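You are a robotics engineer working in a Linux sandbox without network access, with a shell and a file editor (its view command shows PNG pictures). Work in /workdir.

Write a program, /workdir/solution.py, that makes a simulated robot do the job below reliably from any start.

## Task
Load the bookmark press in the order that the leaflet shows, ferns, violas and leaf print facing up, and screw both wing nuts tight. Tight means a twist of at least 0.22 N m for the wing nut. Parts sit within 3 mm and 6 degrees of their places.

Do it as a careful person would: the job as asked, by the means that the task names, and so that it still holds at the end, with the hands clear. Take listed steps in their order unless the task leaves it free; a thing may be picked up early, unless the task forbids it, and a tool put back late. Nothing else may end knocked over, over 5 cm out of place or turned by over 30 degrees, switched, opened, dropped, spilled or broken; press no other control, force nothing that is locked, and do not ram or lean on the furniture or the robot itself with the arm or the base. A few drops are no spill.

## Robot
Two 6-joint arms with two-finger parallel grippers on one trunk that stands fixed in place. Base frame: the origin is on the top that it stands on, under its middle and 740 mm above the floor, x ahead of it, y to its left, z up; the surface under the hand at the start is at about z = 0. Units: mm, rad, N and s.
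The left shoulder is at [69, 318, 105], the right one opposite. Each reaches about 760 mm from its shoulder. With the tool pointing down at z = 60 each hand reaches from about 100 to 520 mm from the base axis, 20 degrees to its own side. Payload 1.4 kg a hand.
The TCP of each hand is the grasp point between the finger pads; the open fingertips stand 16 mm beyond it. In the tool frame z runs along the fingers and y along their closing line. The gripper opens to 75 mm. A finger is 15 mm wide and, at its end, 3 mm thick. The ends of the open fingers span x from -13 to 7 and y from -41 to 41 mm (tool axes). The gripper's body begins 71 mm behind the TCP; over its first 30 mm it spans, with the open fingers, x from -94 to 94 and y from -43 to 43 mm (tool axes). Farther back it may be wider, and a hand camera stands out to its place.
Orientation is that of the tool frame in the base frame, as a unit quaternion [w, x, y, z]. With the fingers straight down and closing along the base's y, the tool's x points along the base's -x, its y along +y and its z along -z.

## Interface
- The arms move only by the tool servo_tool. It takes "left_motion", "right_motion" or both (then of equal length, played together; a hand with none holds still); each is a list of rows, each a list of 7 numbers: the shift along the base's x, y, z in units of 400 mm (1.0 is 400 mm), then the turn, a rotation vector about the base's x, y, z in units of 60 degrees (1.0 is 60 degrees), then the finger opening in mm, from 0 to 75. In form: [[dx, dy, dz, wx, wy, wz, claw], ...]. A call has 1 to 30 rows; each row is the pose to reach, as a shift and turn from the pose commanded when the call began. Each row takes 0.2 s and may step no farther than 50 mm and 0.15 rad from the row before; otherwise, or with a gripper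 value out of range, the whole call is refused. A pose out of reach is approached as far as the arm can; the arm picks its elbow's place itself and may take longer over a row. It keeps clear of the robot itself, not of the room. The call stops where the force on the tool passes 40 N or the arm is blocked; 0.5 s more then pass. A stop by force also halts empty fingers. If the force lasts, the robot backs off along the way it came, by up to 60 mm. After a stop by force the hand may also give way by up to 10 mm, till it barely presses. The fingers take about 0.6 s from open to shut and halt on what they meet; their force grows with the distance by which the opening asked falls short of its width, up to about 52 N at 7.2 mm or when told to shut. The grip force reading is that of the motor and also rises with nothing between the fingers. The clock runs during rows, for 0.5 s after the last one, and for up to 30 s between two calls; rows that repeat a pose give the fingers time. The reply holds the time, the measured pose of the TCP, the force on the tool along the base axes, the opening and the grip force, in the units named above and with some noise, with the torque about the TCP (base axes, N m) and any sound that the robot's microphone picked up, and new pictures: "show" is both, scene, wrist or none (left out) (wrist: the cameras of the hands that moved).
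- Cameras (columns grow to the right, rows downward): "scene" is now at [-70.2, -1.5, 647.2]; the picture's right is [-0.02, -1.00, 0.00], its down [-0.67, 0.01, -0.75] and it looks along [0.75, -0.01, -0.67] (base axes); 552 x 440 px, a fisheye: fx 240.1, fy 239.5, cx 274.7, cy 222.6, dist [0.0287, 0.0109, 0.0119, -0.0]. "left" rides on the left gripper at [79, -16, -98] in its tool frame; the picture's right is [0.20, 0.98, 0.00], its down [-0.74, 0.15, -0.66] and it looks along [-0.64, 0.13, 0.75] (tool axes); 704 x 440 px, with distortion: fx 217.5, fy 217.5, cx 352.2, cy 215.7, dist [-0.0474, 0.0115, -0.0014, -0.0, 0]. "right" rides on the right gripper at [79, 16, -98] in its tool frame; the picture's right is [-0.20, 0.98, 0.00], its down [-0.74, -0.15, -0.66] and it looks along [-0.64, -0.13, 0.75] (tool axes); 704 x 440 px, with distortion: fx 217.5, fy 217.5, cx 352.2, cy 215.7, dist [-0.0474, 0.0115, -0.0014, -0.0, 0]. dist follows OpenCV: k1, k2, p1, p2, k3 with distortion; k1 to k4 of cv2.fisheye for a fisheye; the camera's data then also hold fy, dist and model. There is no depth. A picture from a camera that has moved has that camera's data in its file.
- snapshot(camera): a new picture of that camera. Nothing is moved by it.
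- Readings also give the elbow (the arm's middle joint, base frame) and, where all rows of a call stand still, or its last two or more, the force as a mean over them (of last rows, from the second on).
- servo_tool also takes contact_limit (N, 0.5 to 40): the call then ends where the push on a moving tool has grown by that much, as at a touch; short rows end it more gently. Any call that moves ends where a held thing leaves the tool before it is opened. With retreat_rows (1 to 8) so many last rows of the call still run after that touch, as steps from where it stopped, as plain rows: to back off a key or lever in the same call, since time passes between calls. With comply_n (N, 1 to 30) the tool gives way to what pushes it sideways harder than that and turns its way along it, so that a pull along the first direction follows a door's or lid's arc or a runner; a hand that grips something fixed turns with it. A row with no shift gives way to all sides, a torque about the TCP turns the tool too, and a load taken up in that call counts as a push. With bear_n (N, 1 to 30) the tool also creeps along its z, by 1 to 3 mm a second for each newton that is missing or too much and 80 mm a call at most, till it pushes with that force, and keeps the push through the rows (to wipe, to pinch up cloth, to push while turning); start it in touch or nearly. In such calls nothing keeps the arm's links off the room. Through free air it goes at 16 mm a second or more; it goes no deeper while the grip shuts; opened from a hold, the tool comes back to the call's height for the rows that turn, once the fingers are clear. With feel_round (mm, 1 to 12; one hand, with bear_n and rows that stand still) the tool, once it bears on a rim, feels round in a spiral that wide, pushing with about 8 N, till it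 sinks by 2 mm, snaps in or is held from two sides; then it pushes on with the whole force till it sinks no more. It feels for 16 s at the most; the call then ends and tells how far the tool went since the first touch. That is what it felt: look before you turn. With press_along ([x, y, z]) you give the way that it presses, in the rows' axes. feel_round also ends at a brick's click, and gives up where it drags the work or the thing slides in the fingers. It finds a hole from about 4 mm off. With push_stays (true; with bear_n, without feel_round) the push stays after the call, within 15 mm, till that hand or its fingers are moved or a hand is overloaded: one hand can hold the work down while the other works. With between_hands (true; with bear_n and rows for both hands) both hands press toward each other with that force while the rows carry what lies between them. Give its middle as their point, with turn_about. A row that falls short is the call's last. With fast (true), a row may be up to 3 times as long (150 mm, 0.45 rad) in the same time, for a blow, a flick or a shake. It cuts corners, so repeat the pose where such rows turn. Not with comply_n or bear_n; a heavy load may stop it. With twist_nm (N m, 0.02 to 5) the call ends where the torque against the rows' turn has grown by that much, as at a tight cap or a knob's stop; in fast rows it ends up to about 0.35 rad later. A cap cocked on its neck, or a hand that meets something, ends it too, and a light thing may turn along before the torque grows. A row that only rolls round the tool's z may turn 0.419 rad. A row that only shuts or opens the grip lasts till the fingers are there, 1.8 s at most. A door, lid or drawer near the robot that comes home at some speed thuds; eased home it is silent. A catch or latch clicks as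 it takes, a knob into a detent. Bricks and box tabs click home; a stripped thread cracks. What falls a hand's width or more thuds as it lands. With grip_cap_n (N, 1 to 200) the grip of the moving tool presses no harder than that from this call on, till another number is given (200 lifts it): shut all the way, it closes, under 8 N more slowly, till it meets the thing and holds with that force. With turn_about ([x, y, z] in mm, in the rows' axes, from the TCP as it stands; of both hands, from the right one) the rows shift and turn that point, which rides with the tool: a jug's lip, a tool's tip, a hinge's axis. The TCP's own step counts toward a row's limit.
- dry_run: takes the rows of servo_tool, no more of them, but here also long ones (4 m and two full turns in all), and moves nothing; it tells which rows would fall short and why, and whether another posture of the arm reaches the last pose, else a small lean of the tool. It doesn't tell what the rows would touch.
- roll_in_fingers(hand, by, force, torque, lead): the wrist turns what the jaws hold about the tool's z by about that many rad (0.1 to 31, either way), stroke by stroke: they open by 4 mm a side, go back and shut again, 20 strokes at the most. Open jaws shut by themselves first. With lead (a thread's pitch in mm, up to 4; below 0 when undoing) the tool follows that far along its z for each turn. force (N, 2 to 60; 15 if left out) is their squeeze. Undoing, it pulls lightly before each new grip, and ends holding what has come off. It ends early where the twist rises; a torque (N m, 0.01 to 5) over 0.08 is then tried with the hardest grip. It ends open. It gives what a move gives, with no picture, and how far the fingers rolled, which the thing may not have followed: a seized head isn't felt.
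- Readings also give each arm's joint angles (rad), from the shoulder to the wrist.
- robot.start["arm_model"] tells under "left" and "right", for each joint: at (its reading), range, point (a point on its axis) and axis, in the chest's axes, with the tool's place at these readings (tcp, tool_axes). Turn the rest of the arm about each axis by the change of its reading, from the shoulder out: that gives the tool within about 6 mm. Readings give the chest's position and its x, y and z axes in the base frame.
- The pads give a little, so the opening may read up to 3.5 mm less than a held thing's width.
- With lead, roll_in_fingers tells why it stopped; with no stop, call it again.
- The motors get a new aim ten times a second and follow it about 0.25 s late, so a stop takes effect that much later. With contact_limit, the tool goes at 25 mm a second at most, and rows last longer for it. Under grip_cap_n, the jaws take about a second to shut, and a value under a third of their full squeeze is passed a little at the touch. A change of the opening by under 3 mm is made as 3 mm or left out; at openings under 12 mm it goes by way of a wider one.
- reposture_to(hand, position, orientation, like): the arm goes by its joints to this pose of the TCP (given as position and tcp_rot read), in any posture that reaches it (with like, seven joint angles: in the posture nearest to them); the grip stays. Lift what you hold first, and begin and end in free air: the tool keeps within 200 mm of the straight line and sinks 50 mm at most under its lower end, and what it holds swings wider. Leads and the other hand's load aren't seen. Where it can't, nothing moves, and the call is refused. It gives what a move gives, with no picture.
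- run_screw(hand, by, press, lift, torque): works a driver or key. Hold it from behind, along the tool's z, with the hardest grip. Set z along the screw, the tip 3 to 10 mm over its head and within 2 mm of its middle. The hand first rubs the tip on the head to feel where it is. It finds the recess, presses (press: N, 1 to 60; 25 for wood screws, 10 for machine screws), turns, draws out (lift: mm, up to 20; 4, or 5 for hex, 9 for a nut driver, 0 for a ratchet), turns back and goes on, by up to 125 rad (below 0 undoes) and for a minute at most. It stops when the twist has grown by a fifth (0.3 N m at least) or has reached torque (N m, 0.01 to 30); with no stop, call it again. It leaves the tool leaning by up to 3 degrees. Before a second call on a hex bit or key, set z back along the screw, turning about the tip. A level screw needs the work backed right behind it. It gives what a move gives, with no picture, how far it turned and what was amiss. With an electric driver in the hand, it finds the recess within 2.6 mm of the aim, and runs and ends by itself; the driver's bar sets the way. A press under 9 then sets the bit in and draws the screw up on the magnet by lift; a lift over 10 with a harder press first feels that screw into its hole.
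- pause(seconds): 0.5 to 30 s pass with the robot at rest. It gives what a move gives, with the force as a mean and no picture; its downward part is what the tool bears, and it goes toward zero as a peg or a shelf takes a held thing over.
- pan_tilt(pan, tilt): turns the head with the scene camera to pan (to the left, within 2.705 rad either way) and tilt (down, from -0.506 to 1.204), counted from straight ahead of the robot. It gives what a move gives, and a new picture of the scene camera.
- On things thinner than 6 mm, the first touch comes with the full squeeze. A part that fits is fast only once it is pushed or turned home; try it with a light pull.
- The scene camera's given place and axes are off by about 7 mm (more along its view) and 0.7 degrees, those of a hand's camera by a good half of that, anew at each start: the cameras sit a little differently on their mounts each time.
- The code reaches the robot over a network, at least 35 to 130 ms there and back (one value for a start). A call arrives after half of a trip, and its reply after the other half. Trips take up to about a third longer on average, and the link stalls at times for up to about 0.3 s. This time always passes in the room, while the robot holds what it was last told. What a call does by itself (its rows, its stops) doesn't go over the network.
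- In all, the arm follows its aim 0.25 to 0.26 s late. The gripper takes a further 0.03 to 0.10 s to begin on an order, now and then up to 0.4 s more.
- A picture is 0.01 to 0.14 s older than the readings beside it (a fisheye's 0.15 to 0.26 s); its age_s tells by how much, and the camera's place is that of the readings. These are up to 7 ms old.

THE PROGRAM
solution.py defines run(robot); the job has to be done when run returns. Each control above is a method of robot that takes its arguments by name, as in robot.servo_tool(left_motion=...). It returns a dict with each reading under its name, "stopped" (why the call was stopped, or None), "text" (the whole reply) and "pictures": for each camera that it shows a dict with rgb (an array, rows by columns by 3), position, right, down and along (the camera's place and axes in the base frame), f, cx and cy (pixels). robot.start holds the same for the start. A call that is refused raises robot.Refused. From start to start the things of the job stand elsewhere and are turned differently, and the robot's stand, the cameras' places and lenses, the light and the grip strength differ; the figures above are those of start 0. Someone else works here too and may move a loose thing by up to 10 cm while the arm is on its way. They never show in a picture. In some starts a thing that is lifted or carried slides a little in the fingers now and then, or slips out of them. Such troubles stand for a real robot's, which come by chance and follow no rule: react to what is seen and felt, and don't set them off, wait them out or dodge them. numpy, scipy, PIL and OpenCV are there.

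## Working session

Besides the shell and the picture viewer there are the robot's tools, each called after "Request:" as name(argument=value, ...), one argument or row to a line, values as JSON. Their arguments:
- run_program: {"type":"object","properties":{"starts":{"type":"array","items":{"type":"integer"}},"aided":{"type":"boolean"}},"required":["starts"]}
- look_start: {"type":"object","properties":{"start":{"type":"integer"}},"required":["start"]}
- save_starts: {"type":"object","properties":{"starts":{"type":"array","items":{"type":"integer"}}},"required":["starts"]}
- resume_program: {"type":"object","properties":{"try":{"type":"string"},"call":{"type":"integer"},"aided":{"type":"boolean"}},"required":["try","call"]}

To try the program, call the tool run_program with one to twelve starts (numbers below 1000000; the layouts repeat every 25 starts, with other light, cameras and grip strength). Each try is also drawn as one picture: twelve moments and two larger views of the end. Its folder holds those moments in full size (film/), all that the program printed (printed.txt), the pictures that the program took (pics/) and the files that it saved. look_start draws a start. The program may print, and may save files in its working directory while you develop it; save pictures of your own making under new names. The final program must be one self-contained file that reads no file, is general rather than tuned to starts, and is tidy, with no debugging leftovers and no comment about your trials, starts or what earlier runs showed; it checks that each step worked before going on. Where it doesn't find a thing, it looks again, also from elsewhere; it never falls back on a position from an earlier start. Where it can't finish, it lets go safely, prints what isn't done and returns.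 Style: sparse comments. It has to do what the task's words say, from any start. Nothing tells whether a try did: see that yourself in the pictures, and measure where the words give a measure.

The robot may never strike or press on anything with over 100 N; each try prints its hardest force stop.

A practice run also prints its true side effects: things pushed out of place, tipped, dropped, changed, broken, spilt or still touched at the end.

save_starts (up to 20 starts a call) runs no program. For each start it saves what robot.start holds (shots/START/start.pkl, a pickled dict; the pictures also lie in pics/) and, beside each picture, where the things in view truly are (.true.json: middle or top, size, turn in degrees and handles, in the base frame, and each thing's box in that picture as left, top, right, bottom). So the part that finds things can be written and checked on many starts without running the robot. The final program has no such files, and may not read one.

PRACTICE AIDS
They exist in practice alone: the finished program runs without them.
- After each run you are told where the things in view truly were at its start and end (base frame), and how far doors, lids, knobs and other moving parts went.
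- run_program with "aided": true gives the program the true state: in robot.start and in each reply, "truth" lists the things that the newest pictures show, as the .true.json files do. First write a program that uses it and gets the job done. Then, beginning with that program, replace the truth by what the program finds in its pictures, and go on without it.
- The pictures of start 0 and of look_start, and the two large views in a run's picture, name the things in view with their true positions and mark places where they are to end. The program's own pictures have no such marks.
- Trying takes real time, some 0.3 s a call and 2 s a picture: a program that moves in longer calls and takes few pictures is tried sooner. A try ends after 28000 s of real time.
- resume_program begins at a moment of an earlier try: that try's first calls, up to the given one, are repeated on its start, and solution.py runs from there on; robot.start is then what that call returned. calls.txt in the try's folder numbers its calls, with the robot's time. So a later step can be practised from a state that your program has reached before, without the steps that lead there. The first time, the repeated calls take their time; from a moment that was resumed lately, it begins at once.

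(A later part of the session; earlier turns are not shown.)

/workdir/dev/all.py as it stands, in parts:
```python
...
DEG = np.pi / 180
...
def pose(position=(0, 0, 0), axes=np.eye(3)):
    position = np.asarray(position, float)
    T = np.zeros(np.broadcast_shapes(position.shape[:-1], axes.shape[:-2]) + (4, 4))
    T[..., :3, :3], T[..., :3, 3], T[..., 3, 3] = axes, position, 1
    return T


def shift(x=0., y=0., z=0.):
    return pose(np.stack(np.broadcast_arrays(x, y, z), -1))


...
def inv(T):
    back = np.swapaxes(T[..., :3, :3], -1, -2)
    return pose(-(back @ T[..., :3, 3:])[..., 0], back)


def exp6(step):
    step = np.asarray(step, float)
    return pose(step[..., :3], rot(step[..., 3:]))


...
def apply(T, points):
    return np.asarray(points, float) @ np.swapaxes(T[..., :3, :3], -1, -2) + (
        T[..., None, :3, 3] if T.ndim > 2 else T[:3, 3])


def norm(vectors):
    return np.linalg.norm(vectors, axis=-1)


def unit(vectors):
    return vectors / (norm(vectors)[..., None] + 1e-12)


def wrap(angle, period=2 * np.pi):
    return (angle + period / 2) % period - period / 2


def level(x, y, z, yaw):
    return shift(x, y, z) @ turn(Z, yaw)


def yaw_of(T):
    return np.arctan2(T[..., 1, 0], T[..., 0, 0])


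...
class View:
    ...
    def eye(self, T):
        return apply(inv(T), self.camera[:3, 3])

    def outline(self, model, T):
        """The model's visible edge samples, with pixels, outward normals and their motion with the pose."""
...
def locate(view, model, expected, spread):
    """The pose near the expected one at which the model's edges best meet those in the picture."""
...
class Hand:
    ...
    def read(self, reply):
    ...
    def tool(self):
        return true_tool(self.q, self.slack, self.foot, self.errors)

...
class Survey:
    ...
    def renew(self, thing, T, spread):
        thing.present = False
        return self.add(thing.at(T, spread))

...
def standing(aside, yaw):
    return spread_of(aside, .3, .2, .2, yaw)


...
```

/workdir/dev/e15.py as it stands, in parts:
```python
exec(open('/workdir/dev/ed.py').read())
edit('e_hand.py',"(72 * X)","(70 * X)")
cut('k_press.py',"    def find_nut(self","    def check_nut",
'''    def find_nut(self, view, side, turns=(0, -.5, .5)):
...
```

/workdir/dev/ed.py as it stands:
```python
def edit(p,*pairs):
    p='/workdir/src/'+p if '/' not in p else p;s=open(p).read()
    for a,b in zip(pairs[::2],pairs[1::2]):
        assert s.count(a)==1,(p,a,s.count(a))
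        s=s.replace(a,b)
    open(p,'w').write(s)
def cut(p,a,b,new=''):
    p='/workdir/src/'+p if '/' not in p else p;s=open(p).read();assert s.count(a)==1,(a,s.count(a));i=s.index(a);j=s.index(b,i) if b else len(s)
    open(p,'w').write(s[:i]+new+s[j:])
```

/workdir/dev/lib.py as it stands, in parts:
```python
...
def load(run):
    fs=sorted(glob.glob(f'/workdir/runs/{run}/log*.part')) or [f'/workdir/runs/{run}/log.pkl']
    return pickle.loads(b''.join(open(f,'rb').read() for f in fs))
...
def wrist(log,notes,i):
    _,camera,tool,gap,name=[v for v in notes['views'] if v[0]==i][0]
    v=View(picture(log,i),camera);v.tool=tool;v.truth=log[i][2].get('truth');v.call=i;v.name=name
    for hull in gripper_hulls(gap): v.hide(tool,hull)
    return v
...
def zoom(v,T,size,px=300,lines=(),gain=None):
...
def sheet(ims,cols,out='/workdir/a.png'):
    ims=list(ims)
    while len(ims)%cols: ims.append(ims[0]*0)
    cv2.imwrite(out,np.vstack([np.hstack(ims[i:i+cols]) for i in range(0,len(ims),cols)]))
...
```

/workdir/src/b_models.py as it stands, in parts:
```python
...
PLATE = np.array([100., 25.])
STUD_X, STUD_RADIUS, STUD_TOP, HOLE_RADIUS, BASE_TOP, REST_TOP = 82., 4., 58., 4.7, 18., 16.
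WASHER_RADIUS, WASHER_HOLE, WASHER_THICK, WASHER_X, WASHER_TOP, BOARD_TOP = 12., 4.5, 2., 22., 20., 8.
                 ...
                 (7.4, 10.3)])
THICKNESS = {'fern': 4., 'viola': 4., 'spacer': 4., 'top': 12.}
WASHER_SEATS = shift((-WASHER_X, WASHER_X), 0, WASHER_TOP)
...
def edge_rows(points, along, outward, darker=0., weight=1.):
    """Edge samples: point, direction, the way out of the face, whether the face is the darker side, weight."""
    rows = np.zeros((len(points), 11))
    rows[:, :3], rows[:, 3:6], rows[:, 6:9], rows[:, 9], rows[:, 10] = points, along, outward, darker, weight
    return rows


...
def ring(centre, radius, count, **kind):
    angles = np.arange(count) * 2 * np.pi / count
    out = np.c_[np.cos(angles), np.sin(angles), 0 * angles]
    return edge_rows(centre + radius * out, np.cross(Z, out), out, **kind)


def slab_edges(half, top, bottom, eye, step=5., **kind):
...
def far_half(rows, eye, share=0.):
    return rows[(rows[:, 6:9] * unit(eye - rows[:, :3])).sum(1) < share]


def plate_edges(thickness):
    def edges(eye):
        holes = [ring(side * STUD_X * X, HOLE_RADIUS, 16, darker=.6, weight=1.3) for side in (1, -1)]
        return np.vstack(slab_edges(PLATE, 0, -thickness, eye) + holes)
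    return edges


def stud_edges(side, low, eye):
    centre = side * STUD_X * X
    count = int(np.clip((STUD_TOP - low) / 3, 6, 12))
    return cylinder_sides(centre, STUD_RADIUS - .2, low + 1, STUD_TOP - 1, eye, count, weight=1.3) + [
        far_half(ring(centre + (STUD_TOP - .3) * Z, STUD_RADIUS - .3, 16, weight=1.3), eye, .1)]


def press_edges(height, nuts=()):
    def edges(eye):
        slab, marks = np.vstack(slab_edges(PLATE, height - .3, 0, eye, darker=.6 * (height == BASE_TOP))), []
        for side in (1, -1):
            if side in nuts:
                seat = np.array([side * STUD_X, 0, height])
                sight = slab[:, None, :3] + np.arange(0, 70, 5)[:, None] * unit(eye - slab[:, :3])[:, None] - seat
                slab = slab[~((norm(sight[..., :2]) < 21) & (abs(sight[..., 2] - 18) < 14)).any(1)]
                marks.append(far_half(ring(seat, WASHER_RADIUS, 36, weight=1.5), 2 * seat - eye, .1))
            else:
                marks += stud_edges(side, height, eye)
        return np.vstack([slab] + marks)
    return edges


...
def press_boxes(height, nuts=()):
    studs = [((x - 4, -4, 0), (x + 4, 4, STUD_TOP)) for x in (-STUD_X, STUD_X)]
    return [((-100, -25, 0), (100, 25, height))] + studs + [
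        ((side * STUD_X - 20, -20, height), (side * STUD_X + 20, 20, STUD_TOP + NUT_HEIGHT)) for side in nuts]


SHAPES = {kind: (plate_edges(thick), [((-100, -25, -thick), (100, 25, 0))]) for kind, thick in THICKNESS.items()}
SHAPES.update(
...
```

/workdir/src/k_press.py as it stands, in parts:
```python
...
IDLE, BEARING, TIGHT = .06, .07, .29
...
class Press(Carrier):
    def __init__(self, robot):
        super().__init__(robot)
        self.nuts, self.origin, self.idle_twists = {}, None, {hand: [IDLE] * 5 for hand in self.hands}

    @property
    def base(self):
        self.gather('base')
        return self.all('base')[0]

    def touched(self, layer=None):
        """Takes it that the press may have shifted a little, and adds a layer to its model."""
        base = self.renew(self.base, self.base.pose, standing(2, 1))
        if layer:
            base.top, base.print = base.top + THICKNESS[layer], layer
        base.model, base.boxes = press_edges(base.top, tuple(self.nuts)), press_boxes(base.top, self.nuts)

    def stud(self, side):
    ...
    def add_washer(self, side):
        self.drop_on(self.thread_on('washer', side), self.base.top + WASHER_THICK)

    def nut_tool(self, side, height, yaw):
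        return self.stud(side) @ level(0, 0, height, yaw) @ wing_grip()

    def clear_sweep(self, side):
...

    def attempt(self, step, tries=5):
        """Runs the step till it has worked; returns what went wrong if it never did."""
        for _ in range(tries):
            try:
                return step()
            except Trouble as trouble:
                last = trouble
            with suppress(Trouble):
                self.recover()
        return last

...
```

```bash
cd /workdir && cat src/f_survey.py src/i_find.py
```

```text
# ---------------------------------------------------------------- the map and the arms' errors

VIEW_NOISE = np.diag(np.r_[[.35] * 3, [.1 * DEG] * 3] ** 2)
SHAPE_NOISE = np.diag(np.r_[.15, .15, .4, .5 * DEG, .15 * DEG, .08 * DEG] ** 2)


def box_distance(points, low, high):
    beyond = np.maximum(np.subtract(low, points), points - high)
    return norm(np.maximum(beyond, 0)) + np.minimum(beyond.max(-1), 0)


class Thing:
    """A thing as long as it lies still; once it has moved, a new one takes over."""

    def __init__(self, kind, T, spread):
        self.kind, self.print = kind, kind if kind in LOOKS else None
        self.model, self.boxes = SHAPES[kind]
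        self.top = {'base': BASE_TOP, 'board': BOARD_TOP}.get(kind, 0.)
        self.expect(T, spread)

    def expect(self, T, spread):
        self.pose, self.prior, self.spread, self.present = T, T, spread, True
        self.stiffness = np.linalg.inv(covariance(spread))
        return self

    def at(self, T, spread):
        return copy.copy(self).expect(T, spread)

    def face(self):
        return self.pose @ shift(z=self.top)

    def middle(self):
        return apply(self.pose, self.corners().mean(0))

    def distance(self, points):
        return np.min([box_distance(apply(inv(self.pose), points), *box) for box in self.boxes], 0)

    def corners(self):
        return np.vstack([box_corners(*box) for box in self.boxes])

    def balls(self):
        """Balls (x, y, z, radius) that cover the thing."""
        balls = []
        for low, high in np.array(self.boxes, float):
            radius = (high - low).min() / 2
            lines = [np.linspace(a + radius, b - radius, int(np.ceil((b - a - 2 * radius) / 24)) + 1)
                     for a, b in zip(low, high)]
            balls += [(*centre, radius) for centre in itertools.product(*lines)]
        return np.array(balls)


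class Survey:
    """Estimates the arms' errors and the things' poses together from all wrist pictures."""

    def __init__(self, hands):
        self.hands, self.things, self.views = hands, [], []
        self.solve()

    def columns(self, item):
        size = len(ERROR_SPREAD)
        if isinstance(item, Hand):
            return np.arange(size) + size * self.hands.index(item)
        return np.arange(6) + size * len(self.hands) + 6 * self.things.index(item)

    def add(self, thing):
        self.things.append(thing)
        self.covariance = block_diag(self.covariance, np.linalg.inv(thing.stiffness))
        return thing

    def renew(self, thing, T, spread):
        thing.present = False
        return self.add(thing.at(T, spread))

    def latest(self, thing):
        """The thing, or the one that has just taken over from it."""
        return thing if thing.present else self.things[-1]

    def forget(self, thing):
        """Drops a thing that was never really there."""
        thing.present = False
        for view in self.views:
            view.sightings.pop(thing, None)
            view.things = [other for other in view.things if other is not thing]

    def doubt(self, view, thing):
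        """Covariance of the thing's pose as it should appear in the view."""
        carry = adjoint(inv(thing.pose) @ view.camera)
        slope = np.c_[-carry @ view.hand.camera_slopes([view])[0], np.eye(6)]
        used = np.r_[self.columns(view.hand), self.columns(thing)]
        return slope @ self.covariance[np.ix_(used, used)] @ slope.T + carry @ VIEW_NOISE @ carry.T + SHAPE_NOISE

    def sight(self, view, thing, widen=2.):
        view.sightings.pop(thing, None)
        if view.outline(thing.model, thing.pose)[4] < .3 or norm(view.eye(thing.pose)) > 450:
            return None
        fit = locate(view, thing.model, thing.pose, self.doubt(view, thing) * widen ** 2)
        if thing.print and thing.kind != 'base' and not resembles(view, fit.pose @ shift(z=thing.top), thing.print):
            fit.score = 0.
        if fit.score > (.4 if thing.print else .36) and fit.share > .3:
            sizes, ways = np.linalg.eigh(np.linalg.solve(np.eye(6) + fit.information @ SHAPE_NOISE, fit.information))
            view.sightings[thing] = (inv(view.camera) @ fit.pose, (ways * np.sqrt(abs(sizes))).T)
        return fit

    def take(self, view):
        view.sightings, view.things = {}, [thing for thing in self.things if thing.present and thing.model]
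        self.views.append(view)
        view.fits = {thing: self.sight(view, thing) for thing in view.things}
        self.solve()
        return view

    def review(self, views):
        for view in views:
            view.fits = {thing: self.sight(view, thing) for thing in view.things}
        self.solve()

    def solve(self, scales=(30, 10, 4, 4)):
        for scale in scales:
            normal = block_diag(*[np.diag(ERROR_SPREAD ** -2.)] * len(self.hands), *[t.stiffness for t in self.things])
            pull = -normal @ np.concatenate([hand.errors for hand in self.hands]
                                            + [log6(inv(t.prior) @ t.pose) for t in self.things])
            for hand in self.hands:
                views = [view for view in self.views if view.hand is hand and view.sightings]
                for view, slope in zip(views, hand.camera_slopes(views) if views else ()):
                    used = np.concatenate([self.columns(item) for item in (hand, *view.sightings)])
                    rows, misses, trust = self.equations(view, slope, scale)
                    normal[np.ix_(used, used)] += rows.T @ trust @ rows
                    pull[used] -= rows.T @ trust @ misses
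            self.covariance = np.linalg.inv(normal)
            step = self.covariance @ pull
            for hand in self.hands:
                hand.errors = hand.errors + step[self.columns(hand)]
            for thing in self.things:
                thing.pose = thing.pose @ exp6(step[self.columns(thing)])
            for view in self.views:
                view.hand.place_view(view)

    @staticmethod
    def equations(view, slope, scale):
        roots, carries, misses, view.astray = [], [], [], {}
        for thing, (local, root) in view.sightings.items():
            carry, miss = root @ adjoint(inv(local)), root @ log6(inv(view.camera @ local) @ thing.pose)
            view.astray[thing] = np.sqrt(miss @ np.linalg.solve(np.eye(6) + carry @ VIEW_NOISE @ carry.T, miss))
            weight = 1 / np.hypot(1, view.astray[thing] / scale)
            roots.append(weight * root), carries.append(weight * carry), misses.append(weight * miss)
        carries = np.vstack(carries)
        trust = np.linalg.inv(np.eye(len(carries)) + carries @ VIEW_NOISE @ carries.T)
        return np.c_[-carries @ slope, block_diag(*roots)], np.concatenate(misses), trust


# ---------------------------------------------------------------- finding the things

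LONG_THINGS = {'base': 1, 'board': 1, 'fern': 1, 'viola': 1, 'spacer': 2, 'top': 1}
NEIGHBOURS = {'base': ('board',), 'board': ('base',), 'fern': ('viola',), 'viola': ('fern',), 'spacer': ('fern', 'top'),
              'top': ('spacer',), 'washer': ('board',), 'nut': ('board', 'base')}
# Heading and lean of the left and the right upper arm, in degrees, for one overview after the other.
STANCES = (((0, 5), (0, 5)), ((-50, 45), (-25, -15)), ((25, -15), (50, 45)), ((-30, -15), (30, -15)),
           ((50, 20), (-50, 20)), ((-15, 40), (15, 40)))
PLACES = on_plane(grid(np.arange(40, 720, 20.), np.arange(-760, 761, 20.)).T, 8.)


def unplaced(kind):
    if kind not in THICKNESS:
        return Thing(kind, np.eye(4), standing(10, 4))
    if kind == 'top':
        return Thing(kind, shift(z=22.), spread_of(10, 6, 12, 4, 4))
    return Thing(kind, shift(z=REST_TOP + THICKNESS[kind]), spread_of(10, 1.5, 1, .5, 4))


class Finder(Watch):
    def __init__(self, robot):
        super().__init__([Hand(robot, name) for name in ('left', 'right')])
        self.robot, self.overviews, self.loose = robot, [], dict(LONG_THINGS, washer=2, nut=2)

    def overview(self, pan=0.):
        self.robot.pan_tilt(pan=pan, tilt=1.)
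        view = View(self.robot.snapshot(camera='scene')['pictures']['scene'])
        for hand in self.hands:
            view.hide_balls(*self.shade(hand, hand.q))
        view.hide_balls([(0, 0, 10), (-60, 0, 10)], [58, 58])
        self.overviews.append(view)
        return view

    def blank_out(self, view):
        for leaflet in self.all('leaflet'):
            view.hide(leaflet.pose, box_corners((-222, -152, 0), (222, 160, 0)))

    def uncover(self):
        """Swings and leans the arms so that they hide other parts of the table than in the last overview."""
        stances = np.array(STANCES[len(self.overviews) % len(STANCES)]) * DEG
        for k in np.argsort(stances[:, 1]):
            spots = self.parking(self.hands[k])
            for spot in spots[np.argsort(norm(spots[:, :2] - stances[k]))[:3]]:
                with suppress(Trouble):
                    self.drive(self.hands[k], spot)
                    break

    def overlaps(self, thing, others):
        points = apply(thing.pose, thing.balls()[:, :3]) * [1, 1, 0]
        return any((other.distance(points + other.middle() * Z) < 1).mean() > .25 for other in others)

    def explore(self):
        """Finds the leaflet and the long things with the head camera, moving the arms out of its way."""
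        sought, found, leaflets = [unplaced(kind) for kind in LONG_THINGS], [], []
        for attempt in range(6):
            view = self.overview((0, 0, .3, -.3, .15, -.15)[attempt])
            if not any(fit.score > .6 and fit.share > .8 for fit in leaflets):
                leaflets.append(find_leaflet(view))
            self.things = []
            self.add(Thing('leaflet', max(leaflets, key=lambda fit: fit.score * fit.share ** .3).pose,
                           [15, 5, 12, DEG, 2 * DEG, DEG]))
            self.blank_out(view)
            found += long_things(view, sought)
            merits = {}
            for merit, thing, T in sorted(found, key=lambda item: -item[0]):
                thing = thing.at(T, thing.spread * [1.2, 1.2, 1, 1, 1, .8])
                if (merit > .2 and len(self.all(thing.kind)) < LONG_THINGS[thing.kind]
                        and not self.overlaps(thing, self.all(*LONG_THINGS))):
                    merits[self.add(thing)] = merit
            for thing, other in itertools.permutations(merits, 2):
                if merits[thing] > .45 and norm(thing.middle() - other.middle()) < 250:
                    self.admit(thing)
            self.solve()
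            if attempt and len(merits) == sum(LONG_THINGS.values()) and min(merits.values()) > .42 - .04 * attempt:
                break
            self.uncover()

    def add_rests(self):
        """The rests are mostly hidden; they lie under the raised plates and toward the darker side of a lone one."""
        plates = [plate for plate in self.all('fern', 'viola', 'spacer') if plate.pose[2, 3] > 14]
        for plate in plates:
            T, sides = level(*plate.pose[:2, 3], 0, yaw_of(plate.pose)), [0]
            if sum(norm(other.middle() - plate.middle()) < 100 for other in plates) == 1:
                strip = on_plane(grid(np.arange(-64, 65, 8), np.arange(32, 105, 6)).T, 3.)
                sides.append(min((-1, 1), key=lambda side: self.brightness(apply(T, strip * [1, side, 1]))))
            for side in sides:
                self.add(Thing('rest', T @ shift(y=side * 76.), standing(2, 1)))

    def brightness(self, points):
        points = points[np.min([thing.distance(points + 10 * Z) for thing in self.all(*LOOKS)], 0) > 12]
        values = np.concatenate([patch(view, np.eye(4), points[view.covers(points)])[:, 0] - table_tone(view)[0]
                                 for view in self.overviews + self.views])
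        return np.median(values) if len(values) else 0.

    def vacant(self, places, kind):
        """Which places are not taken by a known thing of this kind, by the press's studs or by the leaflet."""
        room = [thing.distance(places) - 8 for thing in self.all(kind, 'leaflet')]
        room += [norm(places - apply(base.pose, (x, 0, 52))) - 25 for base in self.all('base') for x in (-STUD_X, STUD_X)]
        room += [norm((places - hand.foot)[:, :2]) - 60 for hand in self.hands]
        return np.min(room, 0) > 0

    def spot_nut(self, views, near, radius):
        places = near * [1, 1, 0] + on_plane(grid(*[np.arange(-radius, radius + 1, 5.)] * 2).T, 9.)
        places = places[self.vacant(places, 'nut')]
        for _ in range(3):
            merits = brass_spots(views, places) if len(places) else np.zeros(1)
            if merits.max() < .25:
                return None
            place = places[np.argmax(merits)]
            close = self.views_of(place, 3)
            nearby = place + grid(*[np.arange(-18, 19, 3.)] * 2, (0, 6, 12, 20)).T
            merit, T = nut_pose(close, nearby[np.argmax(brass_spots(close, nearby))], self.random)
            if merit > .55:
                nut = self.add(self.settled_nut(T))
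                for view in close:
                    view.things.append(nut)
                self.review(close)
                if sum(nut in view.sightings for view in close) > 1:
                    return nut
                self.forget(nut)
            else:
                places = places[norm(places - place) > 30]

    @staticmethod
    def settled_nut(T):
        """The nut near this pose, taken to rest on the table where it nearly does."""
        hub, tilt = apply(T, HUB_HEIGHT / 2 * Z), np.arctan2(norm(T[:2, 2]), T[2, 2])
        way = np.argmin(abs(NUT_TILTS - tilt))
        across, astray = unit(np.cross(Z, T[:3, 2])), NUT_TILTS[way] - tilt
        if abs(astray) > .45 or hub[2] > HUB_LEVELS[way] + 2.6:
            return Thing('nut', T, spread_of(2, 2, 8, 8, 8))
        rested = pose(on_plane(hub[:2], HUB_LEVELS[way]), rot(astray * across) @ T[:3, :3])
        doubt = covariance(spread_of(2, .5, 8, 8, 8))
        doubt[3:, 3:] -= (np.outer(across, across) if way else np.diag([1, 1, 0])) * (7.7 * DEG) ** 2
        carry = adjoint(shift(z=HUB_HEIGHT / 2) @ pose(axes=rested[:3, :3].T))
        return Thing('nut', rested @ shift(z=-HUB_HEIGHT / 2), carry @ doubt @ carry.T)

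    def spot_washer(self, views, near, radius):
        steps = np.arange(-radius, radius + 1, 2.5)
        places = near * [1, 1, 0] + grid(steps, steps, (WASHER_THICK, 10, WASHER_TOP)).T
        places = places[self.vacant(places, 'washer')]
        for _ in range(3):
            merits = washer_merit(views, pose(places)) if len(places) else np.zeros(1)
            if merits.max() < .15:
                return None
            place = places[np.argmax(merits)]
            close = self.views_of(place, 2)
            nearby = place * [1, 1, 0] + grid(*[np.arange(-16, 17, 2.)] * 2, np.arange(2, 27, 2.)).T
            centre = nearby[np.argmax(washer_merit(close, pose(nearby)))]
            washer = self.add(Thing('washer', pose(centre), spread_of(2, 2, 2, 2, .1)))
            for view in close:
                view.things.append(washer)
            self.review(close)
            if all(washer in view.sightings for view in close) and washer_merit(close, washer.pose[None])[0] > .12:
                return washer
            self.forget(washer)
            places = places[norm((places - place)[:, :2]) > 20]

    def spot_long(self, view, lost):
        self.blank_out(view)
        if lost.kind in THICKNESS:
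            sought = [lost.at(shift(z=z), spread_of(8, 8, 10, 5, 4)) for z in (14., 40.)]
        else:
            sought = [lost.at(np.eye(4), standing(8, 4))]
        for merit, thing, T in sorted(sum((long_things(view, [one]) for one in sought), []), key=lambda item: -item[0]):
            flipped = lost.kind == 'base' and T[:3, 0] @ lost.pose[:3, 0] < 0
            thing = thing.at(T @ turn(Z, np.pi * flipped), thing.spread)
            twins = [other for other in self.all(*LOOKS) if other.print == thing.print]
            if merit > .25 and self.inside(thing.middle()) > -100 and not self.overlaps(thing, twins):
                self.add(thing)
                with suppress(Trouble):
                    close = self.views_of(thing.middle(), 2, above=30., radius=70.)
                    self.review(close)
                    if (all(thing in one.sightings and one.astray[thing] < 8 for one in close)
                            and np.mean([one.fits[thing].score for one in close]) > .52
                            and apply(thing.pose, thing.corners())[:, 2].min() > -4):
                        return thing
                self.forget(thing)

    def spot(self, lost, views, near, radius):
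        if lost.print:
            return self.spot_long(views[-1], lost)
        return (self.spot_nut if lost.kind == 'nut' else self.spot_washer)(views, near, radius)

    def search(self, lost, anchors, views=()):
        """Finds a thing whose place is not known: in these views, then looking ever farther around the anchors."""
        lost.present, seen, middle = False, [], np.mean(anchors, 0)
        found = self.spot(lost, views, middle, 300 if len(views) > 2 else 130) if views else None
        for attempt in range(12):
            if found:
                break
            with suppress(Trouble):
                if attempt % 4 == 2 and lost.kind != 'washer':
                    self.uncover()
                    found = self.spot(lost, [self.overview()], middle, 400)
                    continue
                places = PLACES[self.inside(PLACES) > (-60 if lost.print else BORDER - 50)]
                fresh = np.min([norm(places - place) for place in seen] + [np.full(len(places), 150)], 0)
                if lost not in self.things:
                    fresh -= 50 * np.any([view.covers(places, .55) for view in self.views], 0)
                seen.append(places[np.argmax(3 * fresh - cdist(places, anchors).min(1))])
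                found = self.spot(lost, [self.view_of(seen[-1], 50., radius=90.)], seen[-1], 160)
        if not found:
            raise Trouble(f'a {lost.kind} cannot be found')
        return self.admit(found)

    def recognise(self, view, thing):
        """The thing as this close view shows it, or None if it is not there."""
        if thing.kind == 'nut':
            brass = evidence([view], 'nut', thing.pose[None], NUT_BODY).mean()
            return thing if thing in view.sightings and brass + view.fits[thing].score > .9 else None
        if thing.kind == 'washer':
            return thing if thing in view.sightings and washer_merit([view], thing.pose[None])[0] > .05 else None
        near = view.fits.get(thing)
        spread = np.maximum(np.sqrt(np.diag(covariance(thing.spread))), spread_of(8, 0, 0, 0, 4))
        wide = locate(view, thing.model, thing.pose, spread)
        if (wide.score > max(.5, near.score + .07 if near else 0) and wide.share > .3
                and resembles(view, wide.pose @ shift(z=thing.top), thing.print)):
            view.sightings.pop(thing, None)
            thing = self.renew(thing, wide.pose, spread)
            view.things.append(thing)
            view.fits[thing] = self.sight(view, thing)
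            self.solve()
        return thing if thing in view.sightings and view.astray[thing] < 10 else None

    def confirm(self, view, thing):
        """The thing as this view or one from another side shows it; it is searched for if it has gone."""
        views, place = [view], thing.middle()
        for second in (False, True):
            if second:
                views.append(self.view_of(place, place[2], radius=70. if thing.print else 25., unlike=views))
            found = self.recognise(views[-1], thing)
            if found:
                return self.admit(found)
            thing = self.latest(thing)
            views[-1].sightings.pop(thing, None)
        return self.search(thing, [place], views)

    def gather(self, kind, views=()):
        """Searches till as many loose things of this kind are known as there are."""
        while len(self.all(kind)) < self.loose[kind]:
            gone = [thing for thing in self.things if thing.kind == kind and not thing.present][-1:]
            anchors = gone + self.all(*NEIGHBOURS[kind]) or self.all()
            self.search(gone[0] if gone else unplaced(kind), [thing.middle() for thing in anchors], views)

    def clearly_seen(self, thing):
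        fits = [view.fits[thing] for view in self.views if thing in view.sightings]
        return any(fit.score > .56 and fit.share > .6 for fit in fits)

    def take_stock(self):
        if not self.views:
            self.explore()
        self.calibrate(min(self.hands, key=lambda hand: sum(norm(t.middle() - hand.foot) for t in self.all())))
        for thing in self.all(*LONG_THINGS):
            views = [view for view in self.views if thing in view.sightings]
            if len(views) > 1:
                self.recognise(max(views, key=lambda view: view.fits[thing].share), thing)
                thing = self.latest(thing)
            if len(views) < 2 or not self.clearly_seen(thing):
                self.recognise(self.view_of(thing.middle(), 15., radius=70.), thing)
                thing = self.latest(thing)
            (self.admit if self.clearly_seen(thing) else self.forget)(thing)
        for kind in LONG_THINGS:
            self.gather(kind)
        self.gather('nut', self.overviews + self.views)
        self.add_rests()
        for seat in self.all('board')[0].pose @ WASHER_SEATS:
            washer = self.add(Thing('washer', seat, standing(1.5, .1)))
            for view in self.views:
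                view.things.append(washer)
                self.sight(view, washer)
        self.solve()
```

```bash
cd /workdir && cat src/d_search.py; cat dev/q3.py dev/rd.py; ls /tmp/leaf.npy
```

```text
# ---------------------------------------------------------------- finding things anywhere in a picture

CELL = 3.
TABLE = np.stack(np.meshgrid(np.arange(-60, 790, CELL), np.arange(-840, 840, CELL), indexing='ij'), -1)

# Mean and spread of what looks() measures on each kind of face.
LOOKS = {
    'fern': ((.4, -.22, .05, -.5, -.2, -.33, -1.7, -.8), (.35, .05, .1, .13, .05, .09, .5, .6)),
    'viola': ((.5, -.08, .36, -.28, .13, .2, -1., -.8), (.35, .06, .09, .1, .04, .06, .55, .6)),
    'spacer': ((0, .1, -.1, 0, 0, -.01, -2.9, -.8), (.35, .05, .06, .08, .02, .03, .5, .5)),
    'top': ((.17, .04, -.08, -.3, .05, -.05, -.3, -.9), (.35, .05, .06, .09, .03, .03, .35, .55)),
    'base': ((-.5, .16, -.03, .13, .02, -.03, -2.7, .4), (.35, .05, .07, .1, .03, .03, .45, .35)),
    'board': ((-.4, .03, -.01, -.03, -.01, .02, -1.1, 0), (.35, .04, .06, .12, .03, .04, .6, .12))}


def on_plane(places, z):
    return np.concatenate([places, np.full(places.shape[:-1] + (1,), z)], -1)


def tones(rgb):
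    """Brightness, redness and blueness on a log scale."""
    red, green, blue = np.moveaxis(np.log(rgb + 4), -1, 0)
    return np.stack([(red + green + blue) / 3, red - green, blue - green], -1)


def patch(view, T, points):
    """The tones at these points of the frame T, NaN where they are hidden."""
    where = view.project(T, points)
    return np.where(view.shows(where)[..., None], tones(sample(view.rgb(), where)), np.nan)


def shown_mean(values):
    values = values.reshape(-1, 3)
    shown = values[np.isfinite(values[:, 0])]
    return shown.mean(0) if len(shown) > .3 * len(values) else np.full(3, np.nan)


@lru_cache(None)
def table_tone(view):
    places = on_plane(TABLE[25:220:4, ::4].reshape(-1, 2), 0)
    values = patch(view, np.eye(4), places[view.covers(places, .8)])
    return np.median(values, 0) if len(values) else np.zeros(3)


def looks(view, face):
    """Colour of a long face, and how its print, its spots and its holes stand out."""
    def tone(xs, ys):
        return patch(view, face, on_plane(grid(xs, ys).T, 0)).reshape(len(xs), len(ys), 3)

    along = np.arange(-56, 57, 4)
    margin, middle = shown_mean(tone(along, (-20, -18.5, 18.5, 20))), tone(along, (-8, -4, 0, 4, 8))
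    holes = shown_mean(tone((-83.5, -80.5, 80.5, 83.5), (-1.5, 1.5))) - shown_mean(tone((-82, 82), (-14, -11, 11, 14)))
    spots = shown_mean(abs(middle[4:] - 2 * middle[2:-2] + middle[:-4]))
    return np.r_[margin - table_tone(view), shown_mean(middle) - margin, np.log(spots[0] + .03), holes[0]]


def oddness(view, face):
    """For each kind, how unlike it the face looks; None where too little of it shows."""
    values = looks(view, face)
    if np.isfinite(values[:6]).all():
        return {kind: np.nanmean(np.log1p(((values - mean) / spread) ** 2)) for kind, (mean, spread) in LOOKS.items()}


def resembles(view, face, kind):
    odd = oddness(view, face)
    return odd is None or odd[kind] < min(odd.values()) + .3


def moved(image, offset):
    return np.roll(image, tuple(-np.round(offset / CELL).astype(int)), (0, 1))


def smear(image, way, reach):
    steps = np.linspace(-reach, reach, int(reach / 4) + 1)
    return sum(moved(image, way * step) for step in steps) / len(steps)


def rectangles(view, z, count=30):
    """Level frames at this height where edges form a plate's outline, the clearest first."""
    where = view.project(np.eye(4), on_plane(TABLE, z))
    fine = norm(np.gradient(where, axis=0))[..., None] > 2.2
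    field = edge_field(np.where(fine, sample(view.rgb(1.3), where), sample(view.rgb(0), where)), .8, .02)
    shown = cv2.erode(view.covers(on_plane(TABLE, z)).astype(np.float32), np.ones((5, 5)))
    best, yaws = np.zeros(shown.shape), np.zeros(shown.shape)
    for yaw in np.arange(0, 180, 3.6) * DEG:
        along, across = rot(yaw * Z)[:2, :2].T
        edge = blur(field[..., :2] @ np.float32([np.cos(2 * yaw), -np.sin(2 * yaw)]), .7)
        long = smear(.15 * (1 - shown) + edge * shown, along, 93).clip(0) ** .5
        short = smear(.15 * (1 - shown) - edge * shown, across, 18).clip(0) ** .5
        ends = sum(np.maximum(moved(short, along * side * 95), moved(short, along * side * 101)) for side in (1, -1))
        for half, weight in ((19, .85), (25, 1), (30, .85)):
            merit = moved(long, across * half) * moved(long, -across * half) * ends * weight
            yaws[merit > best], best = yaw, np.maximum(best, merit)
    best *= shown
    peaks = np.argwhere((best >= cv2.dilate(best, np.ones((7, 7)))) & (best > .1))
    return [level(*TABLE[i, j], z, yaws[i, j]) for i, j in peaks[np.argsort(-best[tuple(peaks.T)])[:count]]]


def long_things(view, sought):
    """Merit, sought thing and pose for everything in the view that looks like one of these long things."""
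    found, eye = [], view.camera[:3, 3]
    for frame in rectangles(view, np.mean([thing.face()[2, 3] for thing in sought])):
        rough = oddness(view, frame)
        for thing in sought:
            if rough is None or rough[thing.print] > min(rough.values()) + .6:
                continue
            place = eye + (frame[:3, 3] - eye) * (thing.face()[2, 3] - eye[2]) / (frame[2, 3] - eye[2])
            fit = locate(view, thing.model, level(*place[:2], thing.pose[2, 3], yaw_of(frame)), thing.spread)
            odd = oddness(view, fit.pose @ shift(z=thing.top))
            if odd and odd[thing.print] < min(odd.values()) + .05:
                merit = fit.score * min(1, fit.share + .15) - .25 * odd[thing.print]
                if thing.kind == 'board':
                    merit += np.clip(washer_merit([view], fit.pose @ WASHER_SEATS).mean() - .08, -.15, .15)
                found.append((merit, thing, fit.pose))
    return found


def find_leaflet(view):
    """The fit of the bright leaning sheet, which faces the robot's side of the table."""
    rows = leaflet_edges(0 * Z)[1::3]
    places = on_plane(grid(np.arange(300, 720, 10.), np.arange(-560, 561, 10.)).T, 0)
    light, found = tones(view.rgb()) @ np.float32([1, 0, 1]), []
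    for yaw in np.arange(-165, -14, 3.) * DEG:
        poses = pose(places) @ turn(Z, yaw) @ LEAFLET_LEAN
        inner, outer = (view.project(poses, rows[:, :3] + side * 9 * rows[:, 6:9]) for side in (-1, 1))
        middle = (inner + outer) / 2
        merit = agreement(sample(view.field(1.3), middle), unit(outer - inner), 0)
        merit += .4 * np.tanh(4 * (sample(light, inner) - sample(light, outer)))
        merit = np.where(view.shows(middle), merit, .15).mean(1)
        found.append((merit.max(), poses[merit.argmax()]))
    fits = [locate(view, leaflet_edges, T, [12, 5, 8, .7 * DEG, 2 * DEG, DEG])
            for _, T in sorted(found, key=lambda item: -item[0])[:4]]
    return max(fits, key=lambda fit: fit.score * min(fit.share, .6))


@lru_cache(24)
def metal(view, kind):
    """Per pixel, how much the colour is that of brass (nuts) or steel (washers) rather than of wood."""
    tone = tones(view.rgb()) - table_tone(view).astype(np.float32)
    if kind == 'nut':
        return np.clip((-tone[..., 2] - .2) / .3, 0, 1) * (tone[..., 1] > -.12)
    return (tone[..., 2] - tone[..., 1]) / .4


def evidence(views, kind, poses, points):
    """The metal's colour at these points of each pose, averaged over the views that show them."""
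    total, count = 0, .3
    for view in views:
        where = view.project(poses, points)
        weight = view.shows(where) * view.covers(poses[:, :3, 3], hidden=True)[:, None]
        total, count = total + weight * sample(metal(view, kind), where), count + weight
    return total / count


def brass_spots(views, places):
    """How much each place looks like a blob of brass of a nut's size."""
    core = np.vstack([ring(0 * Z, 5, 4), ring(0 * Z, 10, 8)])[:, :3]
    values = evidence(views, 'nut', pose(places), np.vstack([core, ring(0 * Z, 30, 10)[:, :3]]))
    return values[:, :len(core)].mean(1) - values[:, len(core):].mean(1)


def nut_pose(views, place, random):
    """Merit and pose of the nut near this place whose body is covered best by brass in all views."""
    count = 3000
    tilts = random.choice(NUT_TILTS, count, p=(.2, .45, .35))
    poses = (pose(place + random.normal(size=(count, 3)) * [4, 4, 2]) @ turn(Z, random.uniform(0, 2 * np.pi, count))
             @ turn(X, tilts) @ shift(z=-9))
    for scale in (1, .7, .5, .35, .25, .15, 0):
        sunk = np.maximum(-apply(poses, NUT_BODY)[..., 2].min(1), 0)
        merit = evidence(views, 'nut', poses, NUT_BODY).mean(1) - .02 * sunk
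        best = poses[np.argsort(-merit)[:int(8 + 60 * scale)]]
        steps = random.normal(size=(700, 6)) * scale * np.r_[[2.] * 3, [.2] * 3]
        poses = np.concatenate([best, np.resize(best, (700, 4, 4)) @ shift(z=9) @ exp6(steps) @ shift(z=-9)])
    return merit.max(), best[0]


def washer_merit(views, poses):
    """How much greyer than its surroundings a washer's face is at each pose, on its worse half."""
    points = np.vstack([ring(0 * Z, radius, 10)[:, :3] for radius in (8.5, 16)])
    values = evidence(views, 'washer', poses, points)
    return np.sort(values[:, :10] - values[:, 10:], 1)[:, :6].mean(1)


"base fits in the views taken while turning the nuts: old against new model"
from lib import *
import re
def old(height,nuts):
    def edges(eye):
        studs = [rows for side in (1, -1) if side not in nuts for rows in stud_edges(side, height, eye)]
        return np.vstack(slab_edges(PLATE, height - .3, 0, eye, darker=.6 * (height == BASE_TOP)) + studs)
    return edges
rng=np.random.default_rng(0);ims=[]
for run in sys.argv[1:]:
    log,notes=load(run);calls=[int(l.split()[0][1:]) for l in notes['lines'] if re.match(r'#\d+   nut ',l)][::4]
    B=[t[1] for t in notes['things'] if t[0]=='base' and t[3]==46][1]
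    c0=[int(l.split()[0][1:]) for l in notes['lines'] if 'dropped' in l][5];t0=[t for t in log[c0][2]['truth'] if 'base' in t['name']][0];off=B[:2,3]-t0['centre'][:2];res=[]
    for c in calls:
        v=wrist(log,notes,c);t=[t for t in v.truth if 'base' in t['name'] or 'top' in t['name']]
        if not t: continue
        t=t[0];T=level(*(t['centre'][:2]+off),B[2,3],yaw_of(B)+wrap((t['yaw']-t0['yaw'])*DEG,np.pi))
        side=int(np.sign(apply(inv(T),v.tool[:3,3])[0]));nuts=(1,) if side==1 else (1,-1);row=[]
        E=T@exp6(rng.normal(size=6)*standing(2,1))
        for m in (old,press_edges):
            f=locate(v,m(46.,nuts),E,2*standing(2,1));d=apply(inv(T)@f.pose,(side*82,0,46))-(side*82,0,46);row+=[f.score,f.share,d[0]*side,d[1]]
        res.append(row)
    rows,where,*_=v.outline(m(46.,nuts),f.pose);ims.append(zoom(v,f.pose@shift(side*82,0,46),110,320,[rows[:,:3]-(side*82,0,46)]))
    res=np.array(res);print(run,len(res),'mean',res.mean(0),'sd',res.std(0)[[2,3,6,7]],'min',res.min(0)[[4,5]])
sheet(ims,4)
from replay import *
log,notes=load(sys.argv[1])
for i in range(int(sys.argv[2]),min(len(log),int(sys.argv[3])+1)):
    n,a,r=log[i]
    if n=='servo_tool' and 'text' in r:
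        h='left' if 'left_motion' in a else 'right'
        print(i,len(a[h+'_motion']),r[h+'_position'],r[h+'_ft_force'],r[h+'_wrist_torque'][2],r[h+'_finger_gap'],r[h+'_grasp_force'],(r['stopped'] or '')[:70],*[f"{t['name'][-4:]}{t['centre']}{t['yaw']}/{t['tilt']}" for t in r.get('truth') or [] if any(k in t['name'] for k in sys.argv[4:]) and 'board' not in t['name'][-5:] and np.hypot(*np.subtract(t['centre'],r[h+'_position'])[:2])<110])
    else: print(i,n)
/tmp/leaf.npy
```

```bash
cd /workdir && cat > /tmp/lf.py <<'E'
import numpy as np,cv2
a=np.load('/tmp/leaf.npy');print(a.shape,a.dtype,a.min(),a.max())
g=a.astype(np.float32)
if g.ndim==3: g=g.mean(2)
g=(g+g[::-1]+g[:,::-1]+g[::-1,::-1])/4
c=g[20:140,430:680]
im=cv2.resize(c,None,fx=5,fy=5,interpolation=cv2.INTER_CUBIC)
im=((im-im.min())/(im.max()-im.min())*255).astype(np.uint8)
th=(np.percentile(im,70)+np.percentile(im,4))/2
cs,_=cv2.findContours((im<th).astype(np.uint8),cv2.RETR_EXTERNAL,cv2.CHAIN_APPROX_NONE)
im=cv2.cvtColor(im,cv2.COLOR_GRAY2BGR)
for k in cs:
    p=cv2.approxPolyDP(k,7,True)[:,0]
    cv2.polylines(im,[p],True,(0,255,0),1)
    print(np.round(np.c_[(430+(p[:,0]+.5)/5)*.25-110,30-(20+(p[:,1]+.5)/5)*.25],1).tolist())
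cv2.imwrite('/workdir/a.png',im)
E
python3 /tmp/lf.py
```

```text
(240, 880, 3) float32 28.206612 205.24948
[[44.8, 0.0], [45.9, -0.0]]
[[47.0, 0.0], [49.0, -0.1]]
[[42.1, 13.9], [41.0, 14.4], [38.0, 14.1], [34.0, 12.6], [30.4, 10.3], [28.8, 6.9], [28.9, 3.6], [30.6, 1.1], [30.0, 0.3], [19.8, 0.5], [18.4, 1.0], [18.8, 1.9], [20.6, 3.0], [22.6, 6.0], [23.8, 10.0], [24.0, 14.0], [22.3, 14.4], [16.0, 12.8], [14.8, 11.4], [12.7, 10.5], [10.4, 6.6], [10.3, 3.6], [11.5, 1.0], [-2.5, 0.8], [-2.5, -0.8], [11.0, -0.9], [11.6, -1.3], [10.4, -3.2], [10.4, -5.0], [21.6, -5.0], [20.6, -3.0], [18.4, -1.5], [18.7, -0.7], [30.0, -0.3], [30.6, -1.1], [29.0, -3.5], [29.0, -5.0], [39.1, -5.0], [38.3, -3.0], [36.2, -1.9], [35.9, -0.9], [37.4, -0.2], [41.5, 0.0], [36.7, 0.4], [35.9, 1.3], [38.3, 3.0], [38.9, 4.7], [40.3, 6.2], [41.8, 10.4]]
```

View /workdir/a.png

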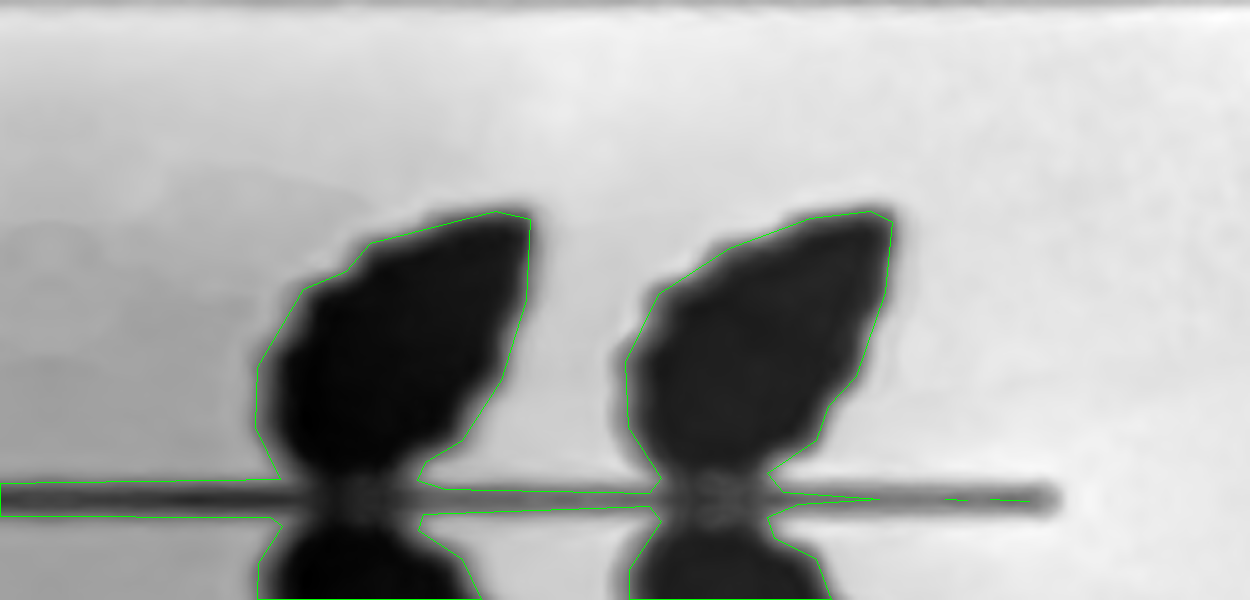

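```bash
cd /workdir && cat > /tmp/e1.py <<'E'
exec(open('/workdir/dev/ed.py').read())
edit('b_models.py',
"""THICKNESS = {""","""LEAF = np.array([(10.7, 3.6), (10.7, 6.8), (12.7, 10.3), (16.2, 12.7), (20, 14), (23.9, 14.5), (23.7, 10), (22.2, 6),
                 (20, 3)])
THICKNESS = {""",
"""def plate_edges(thickness):
    def edges(eye):
        holes = [ring(side * STUD_X * X, HOLE_RADIUS, 16, darker=.6, weight=1.3) for side in (1, -1)]
        return np.vstack(slab_edges(PLATE, 0, -thickness, eye) + holes)
""","""def leaf_edges(height, eye):
    rows = []
    for offset, x, y in itertools.product((0, 18), (1, -1), (1, -1)) if norm(eye) < 400 else ():
        corners = np.insert((LEAF + [offset, 0]) * [x, y], 2, height, 1)
        along = unit(np.diff(corners, axis=0))
        rows.append(edge_rows((corners[1:] + corners[:-1]) / 2, along, x * y * np.cross(Z, along), darker=1.))
    return rows


def plate_edges(kind):
    def edges(eye):
        holes = [ring(side * STUD_X * X, HOLE_RADIUS, 16, darker=.6, weight=1.3) for side in (1, -1)]
        return np.vstack(slab_edges(PLATE, 0, -THICKNESS[kind], eye) + holes + leaf_edges(0, eye) * (kind == 'top'))
""",
"""def press_edges(height, nuts=()):
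    def edges(eye):
        slab, marks = np.vstack(slab_edges(PLATE, height - .3, 0, eye, darker=.6 * (height == BASE_TOP))), []
        for side in (1, -1):
            if side in nuts:
                seat = np.array([side * STUD_X, 0, height])
""","""def press_edges(height, face='base', washers=(), nuts=()):
    def edges(eye):
        slab, marks = slab_edges(PLATE, height - .3, 0, eye, darker=.6 * (face == 'base')), []
        slab = np.vstack(slab + leaf_edges(height, eye) * (face == 'top'))
        for side in (1, -1):
            seat = np.array([side * STUD_X, 0, height])
            if side in nuts:
""",
"""                marks.append(far_half(ring(seat, WASHER_RADIUS, 36, weight=1.5), 2 * seat - eye, .1))
            else:
                marks += stud_edges(side, height, eye)
""","""            else:
                marks += stud_edges(side, height + WASHER_THICK * (side in washers), eye)
            if side in washers:
                marks.append(far_half(ring(seat, WASHER_RADIUS, 36, weight=1.5), 2 * seat - eye, .1))
""",
"(plate_edges(thick), [","(plate_edges(kind), [")
edit('k_press.py',
"""        self.nuts, self.origin, self.idle_twists = {}, None, {hand: [IDLE] * 5 for hand in self.hands}
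""","""        self.washers, self.nuts, self.origin = (), {}, None
        self.idle_twists = {hand: [IDLE] * 5 for hand in self.hands}
""",
"""        base = self.renew(self.base, self.base.pose, standing(2, 1))
""","""        base = self.renew(self.base, level(*self.base.pose[:2, 3], 0, yaw_of(self.base.pose)), standing(2, 1))
""",
"""        base.model, base.boxes = press_edges(base.top, tuple(self.nuts)), press_boxes(base.top, self.nuts)
""","""        base.model = press_edges(base.top, base.print, self.washers, tuple(self.nuts))
        base.boxes = press_boxes(base.top, self.nuts)
""",
"""self.base.top + WASHER_THICK)

    def nut_tool""","""self.base.top + WASHER_THICK)
        self.washers += (side,)
        self.touched()

    def nut_tool""",
"def attempt(self, step, tries=5)","def attempt(self, step, tries=8)")
E
python3 /tmp/e1.py && cat > dev/q4.py <<'E'
"base fits with the top on: without and with leaves"
from lib import *
import re
rng=np.random.default_rng(0);ims=[]
for run in sys.argv[1:]:
    log,notes=load(run)
    B=[t[1] for t in notes['things'] if t[0]=='base' and t[3]==46][0]
    dr=[int(l.split()[0][1:]) for l in notes['lines'] if 'dropped' in l]
    c0=dr[4];t0=[t for t in log[c0][2]['truth'] if 'base' in t['name']][0];off=B[:2,3]-t0['centre'][:2];res=[]
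    nutc=[int(l.split()[0][1:]) for l in notes['lines'] if re.match(r'#\d+   nut ',l)]
    calls=[v[0] for v in notes['views'] if v[0]>c0 and v[0]<nutc[0]]+nutc[::4]
    for c in calls:
        v=wrist(log,notes,c);t=[t for t in v.truth if 'base' in t['name'] or 'top' in t['name']]
        if not t: continue
        t=t[0];T=level(*(t['centre'][:2]+off),0,yaw_of(B)+wrap((t['yaw']-t0['yaw'])*DEG,np.pi))
        if norm(v.eye(T))>300: continue
        side=int(np.sign(apply(inv(T),v.tool[:3,3])[0]));nuts=() if c<nutc[0] else (1,) if side==1 else (1,-1);row=[]
        w=(1,-1)[:sum(c>=d for d in dr[5:])]
        E=T@exp6(rng.normal(size=6)*standing(2,1))
        for m in (press_edges(46.,'fern',nuts,nuts),press_edges(46.,'top',w,nuts)):
            f=locate(v,m,E,2*standing(2,1));d=apply(inv(T)@f.pose,(side*82,0,46))-(side*82,0,46);row+=[f.score,f.share,d[0]*side,d[1]]
        if row[1]>.3:res.append(row)
    rows,where,*_=v.outline(m,f.pose);ims.append(zoom(v,f.pose@shift(side*42,0,46),160,420,[rows[:,:3]-(side*42,0,46)]))
    res=np.array(res);print(run,len(res),'mean',res.mean(0),'sd',res.std(0)[[2,3,6,7]],'min',res.min(0)[[0,4,5]])
sheet(ims,3)
E
ls runs/044 runs/043 | head -30
```

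```text
ls: cannot access 'runs/044': No such file or directory
ls: cannot access 'runs/043': No such file or directory
```

```bash
cd /workdir && ls runs | tail -24; du -sh runs; df -h . | tail -1
```

```text
039_start16
039_start18
039_start21
039_start22
039_start24
039_start6
043_start105
043_start108
043_start109
043_start111
043_start112
043_start113
043_start114
043_start115
044_start104
044_start107
044_start114
044_start117
044_start119
044_start120
044_start121
044_start122
044_start123
044_start124
2.0G	runs
/dev/vda        252G  3.7G   78G   5% /
```

```bash
cd /workdir/dev && python3 q4.py 044_start117 044_start122 044_start119 044_start107 043_start105 043_start111
```

```text
044_start117 16 mean [0.58 0.73 0.65 1.45 0.63 0.73 0.04 1.39] sd [1.41 0.77 0.46 0.67] min [0.47 0.51 0.43]
044_start122 48 mean [ 0.5   0.87 -0.12 -0.18  0.57  0.86 -0.2  -0.05] sd [0.68 0.82 0.95 0.75] min [0.31 0.41 0.32]
044_start119 22 mean [ 0.56  0.69 -0.55 -0.37  0.62  0.72 -0.27 -0.25] sd [1.11 1.07 0.72 1.  ] min [0.44 0.56 0.31]
044_start107 20 mean [ 0.63  0.66  0.4   0.42  0.67  0.64 -0.41  0.36] sd [1.22 0.99 0.96 0.86] min [0.43 0.57 0.26]
043_start105 17 mean [0.57 0.74 0.26 0.13 0.62 0.7  0.02 0.24] sd [0.89 0.65 0.62 0.63] min [0.45 0.48 0.46]
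043_start111 24 mean [ 0.48  0.68 -0.07 -0.42  0.57  0.72 -0.26 -0.22] sd [0.66 1.81 0.52 0.67] min [0.22 0.43 0.3 ]
```

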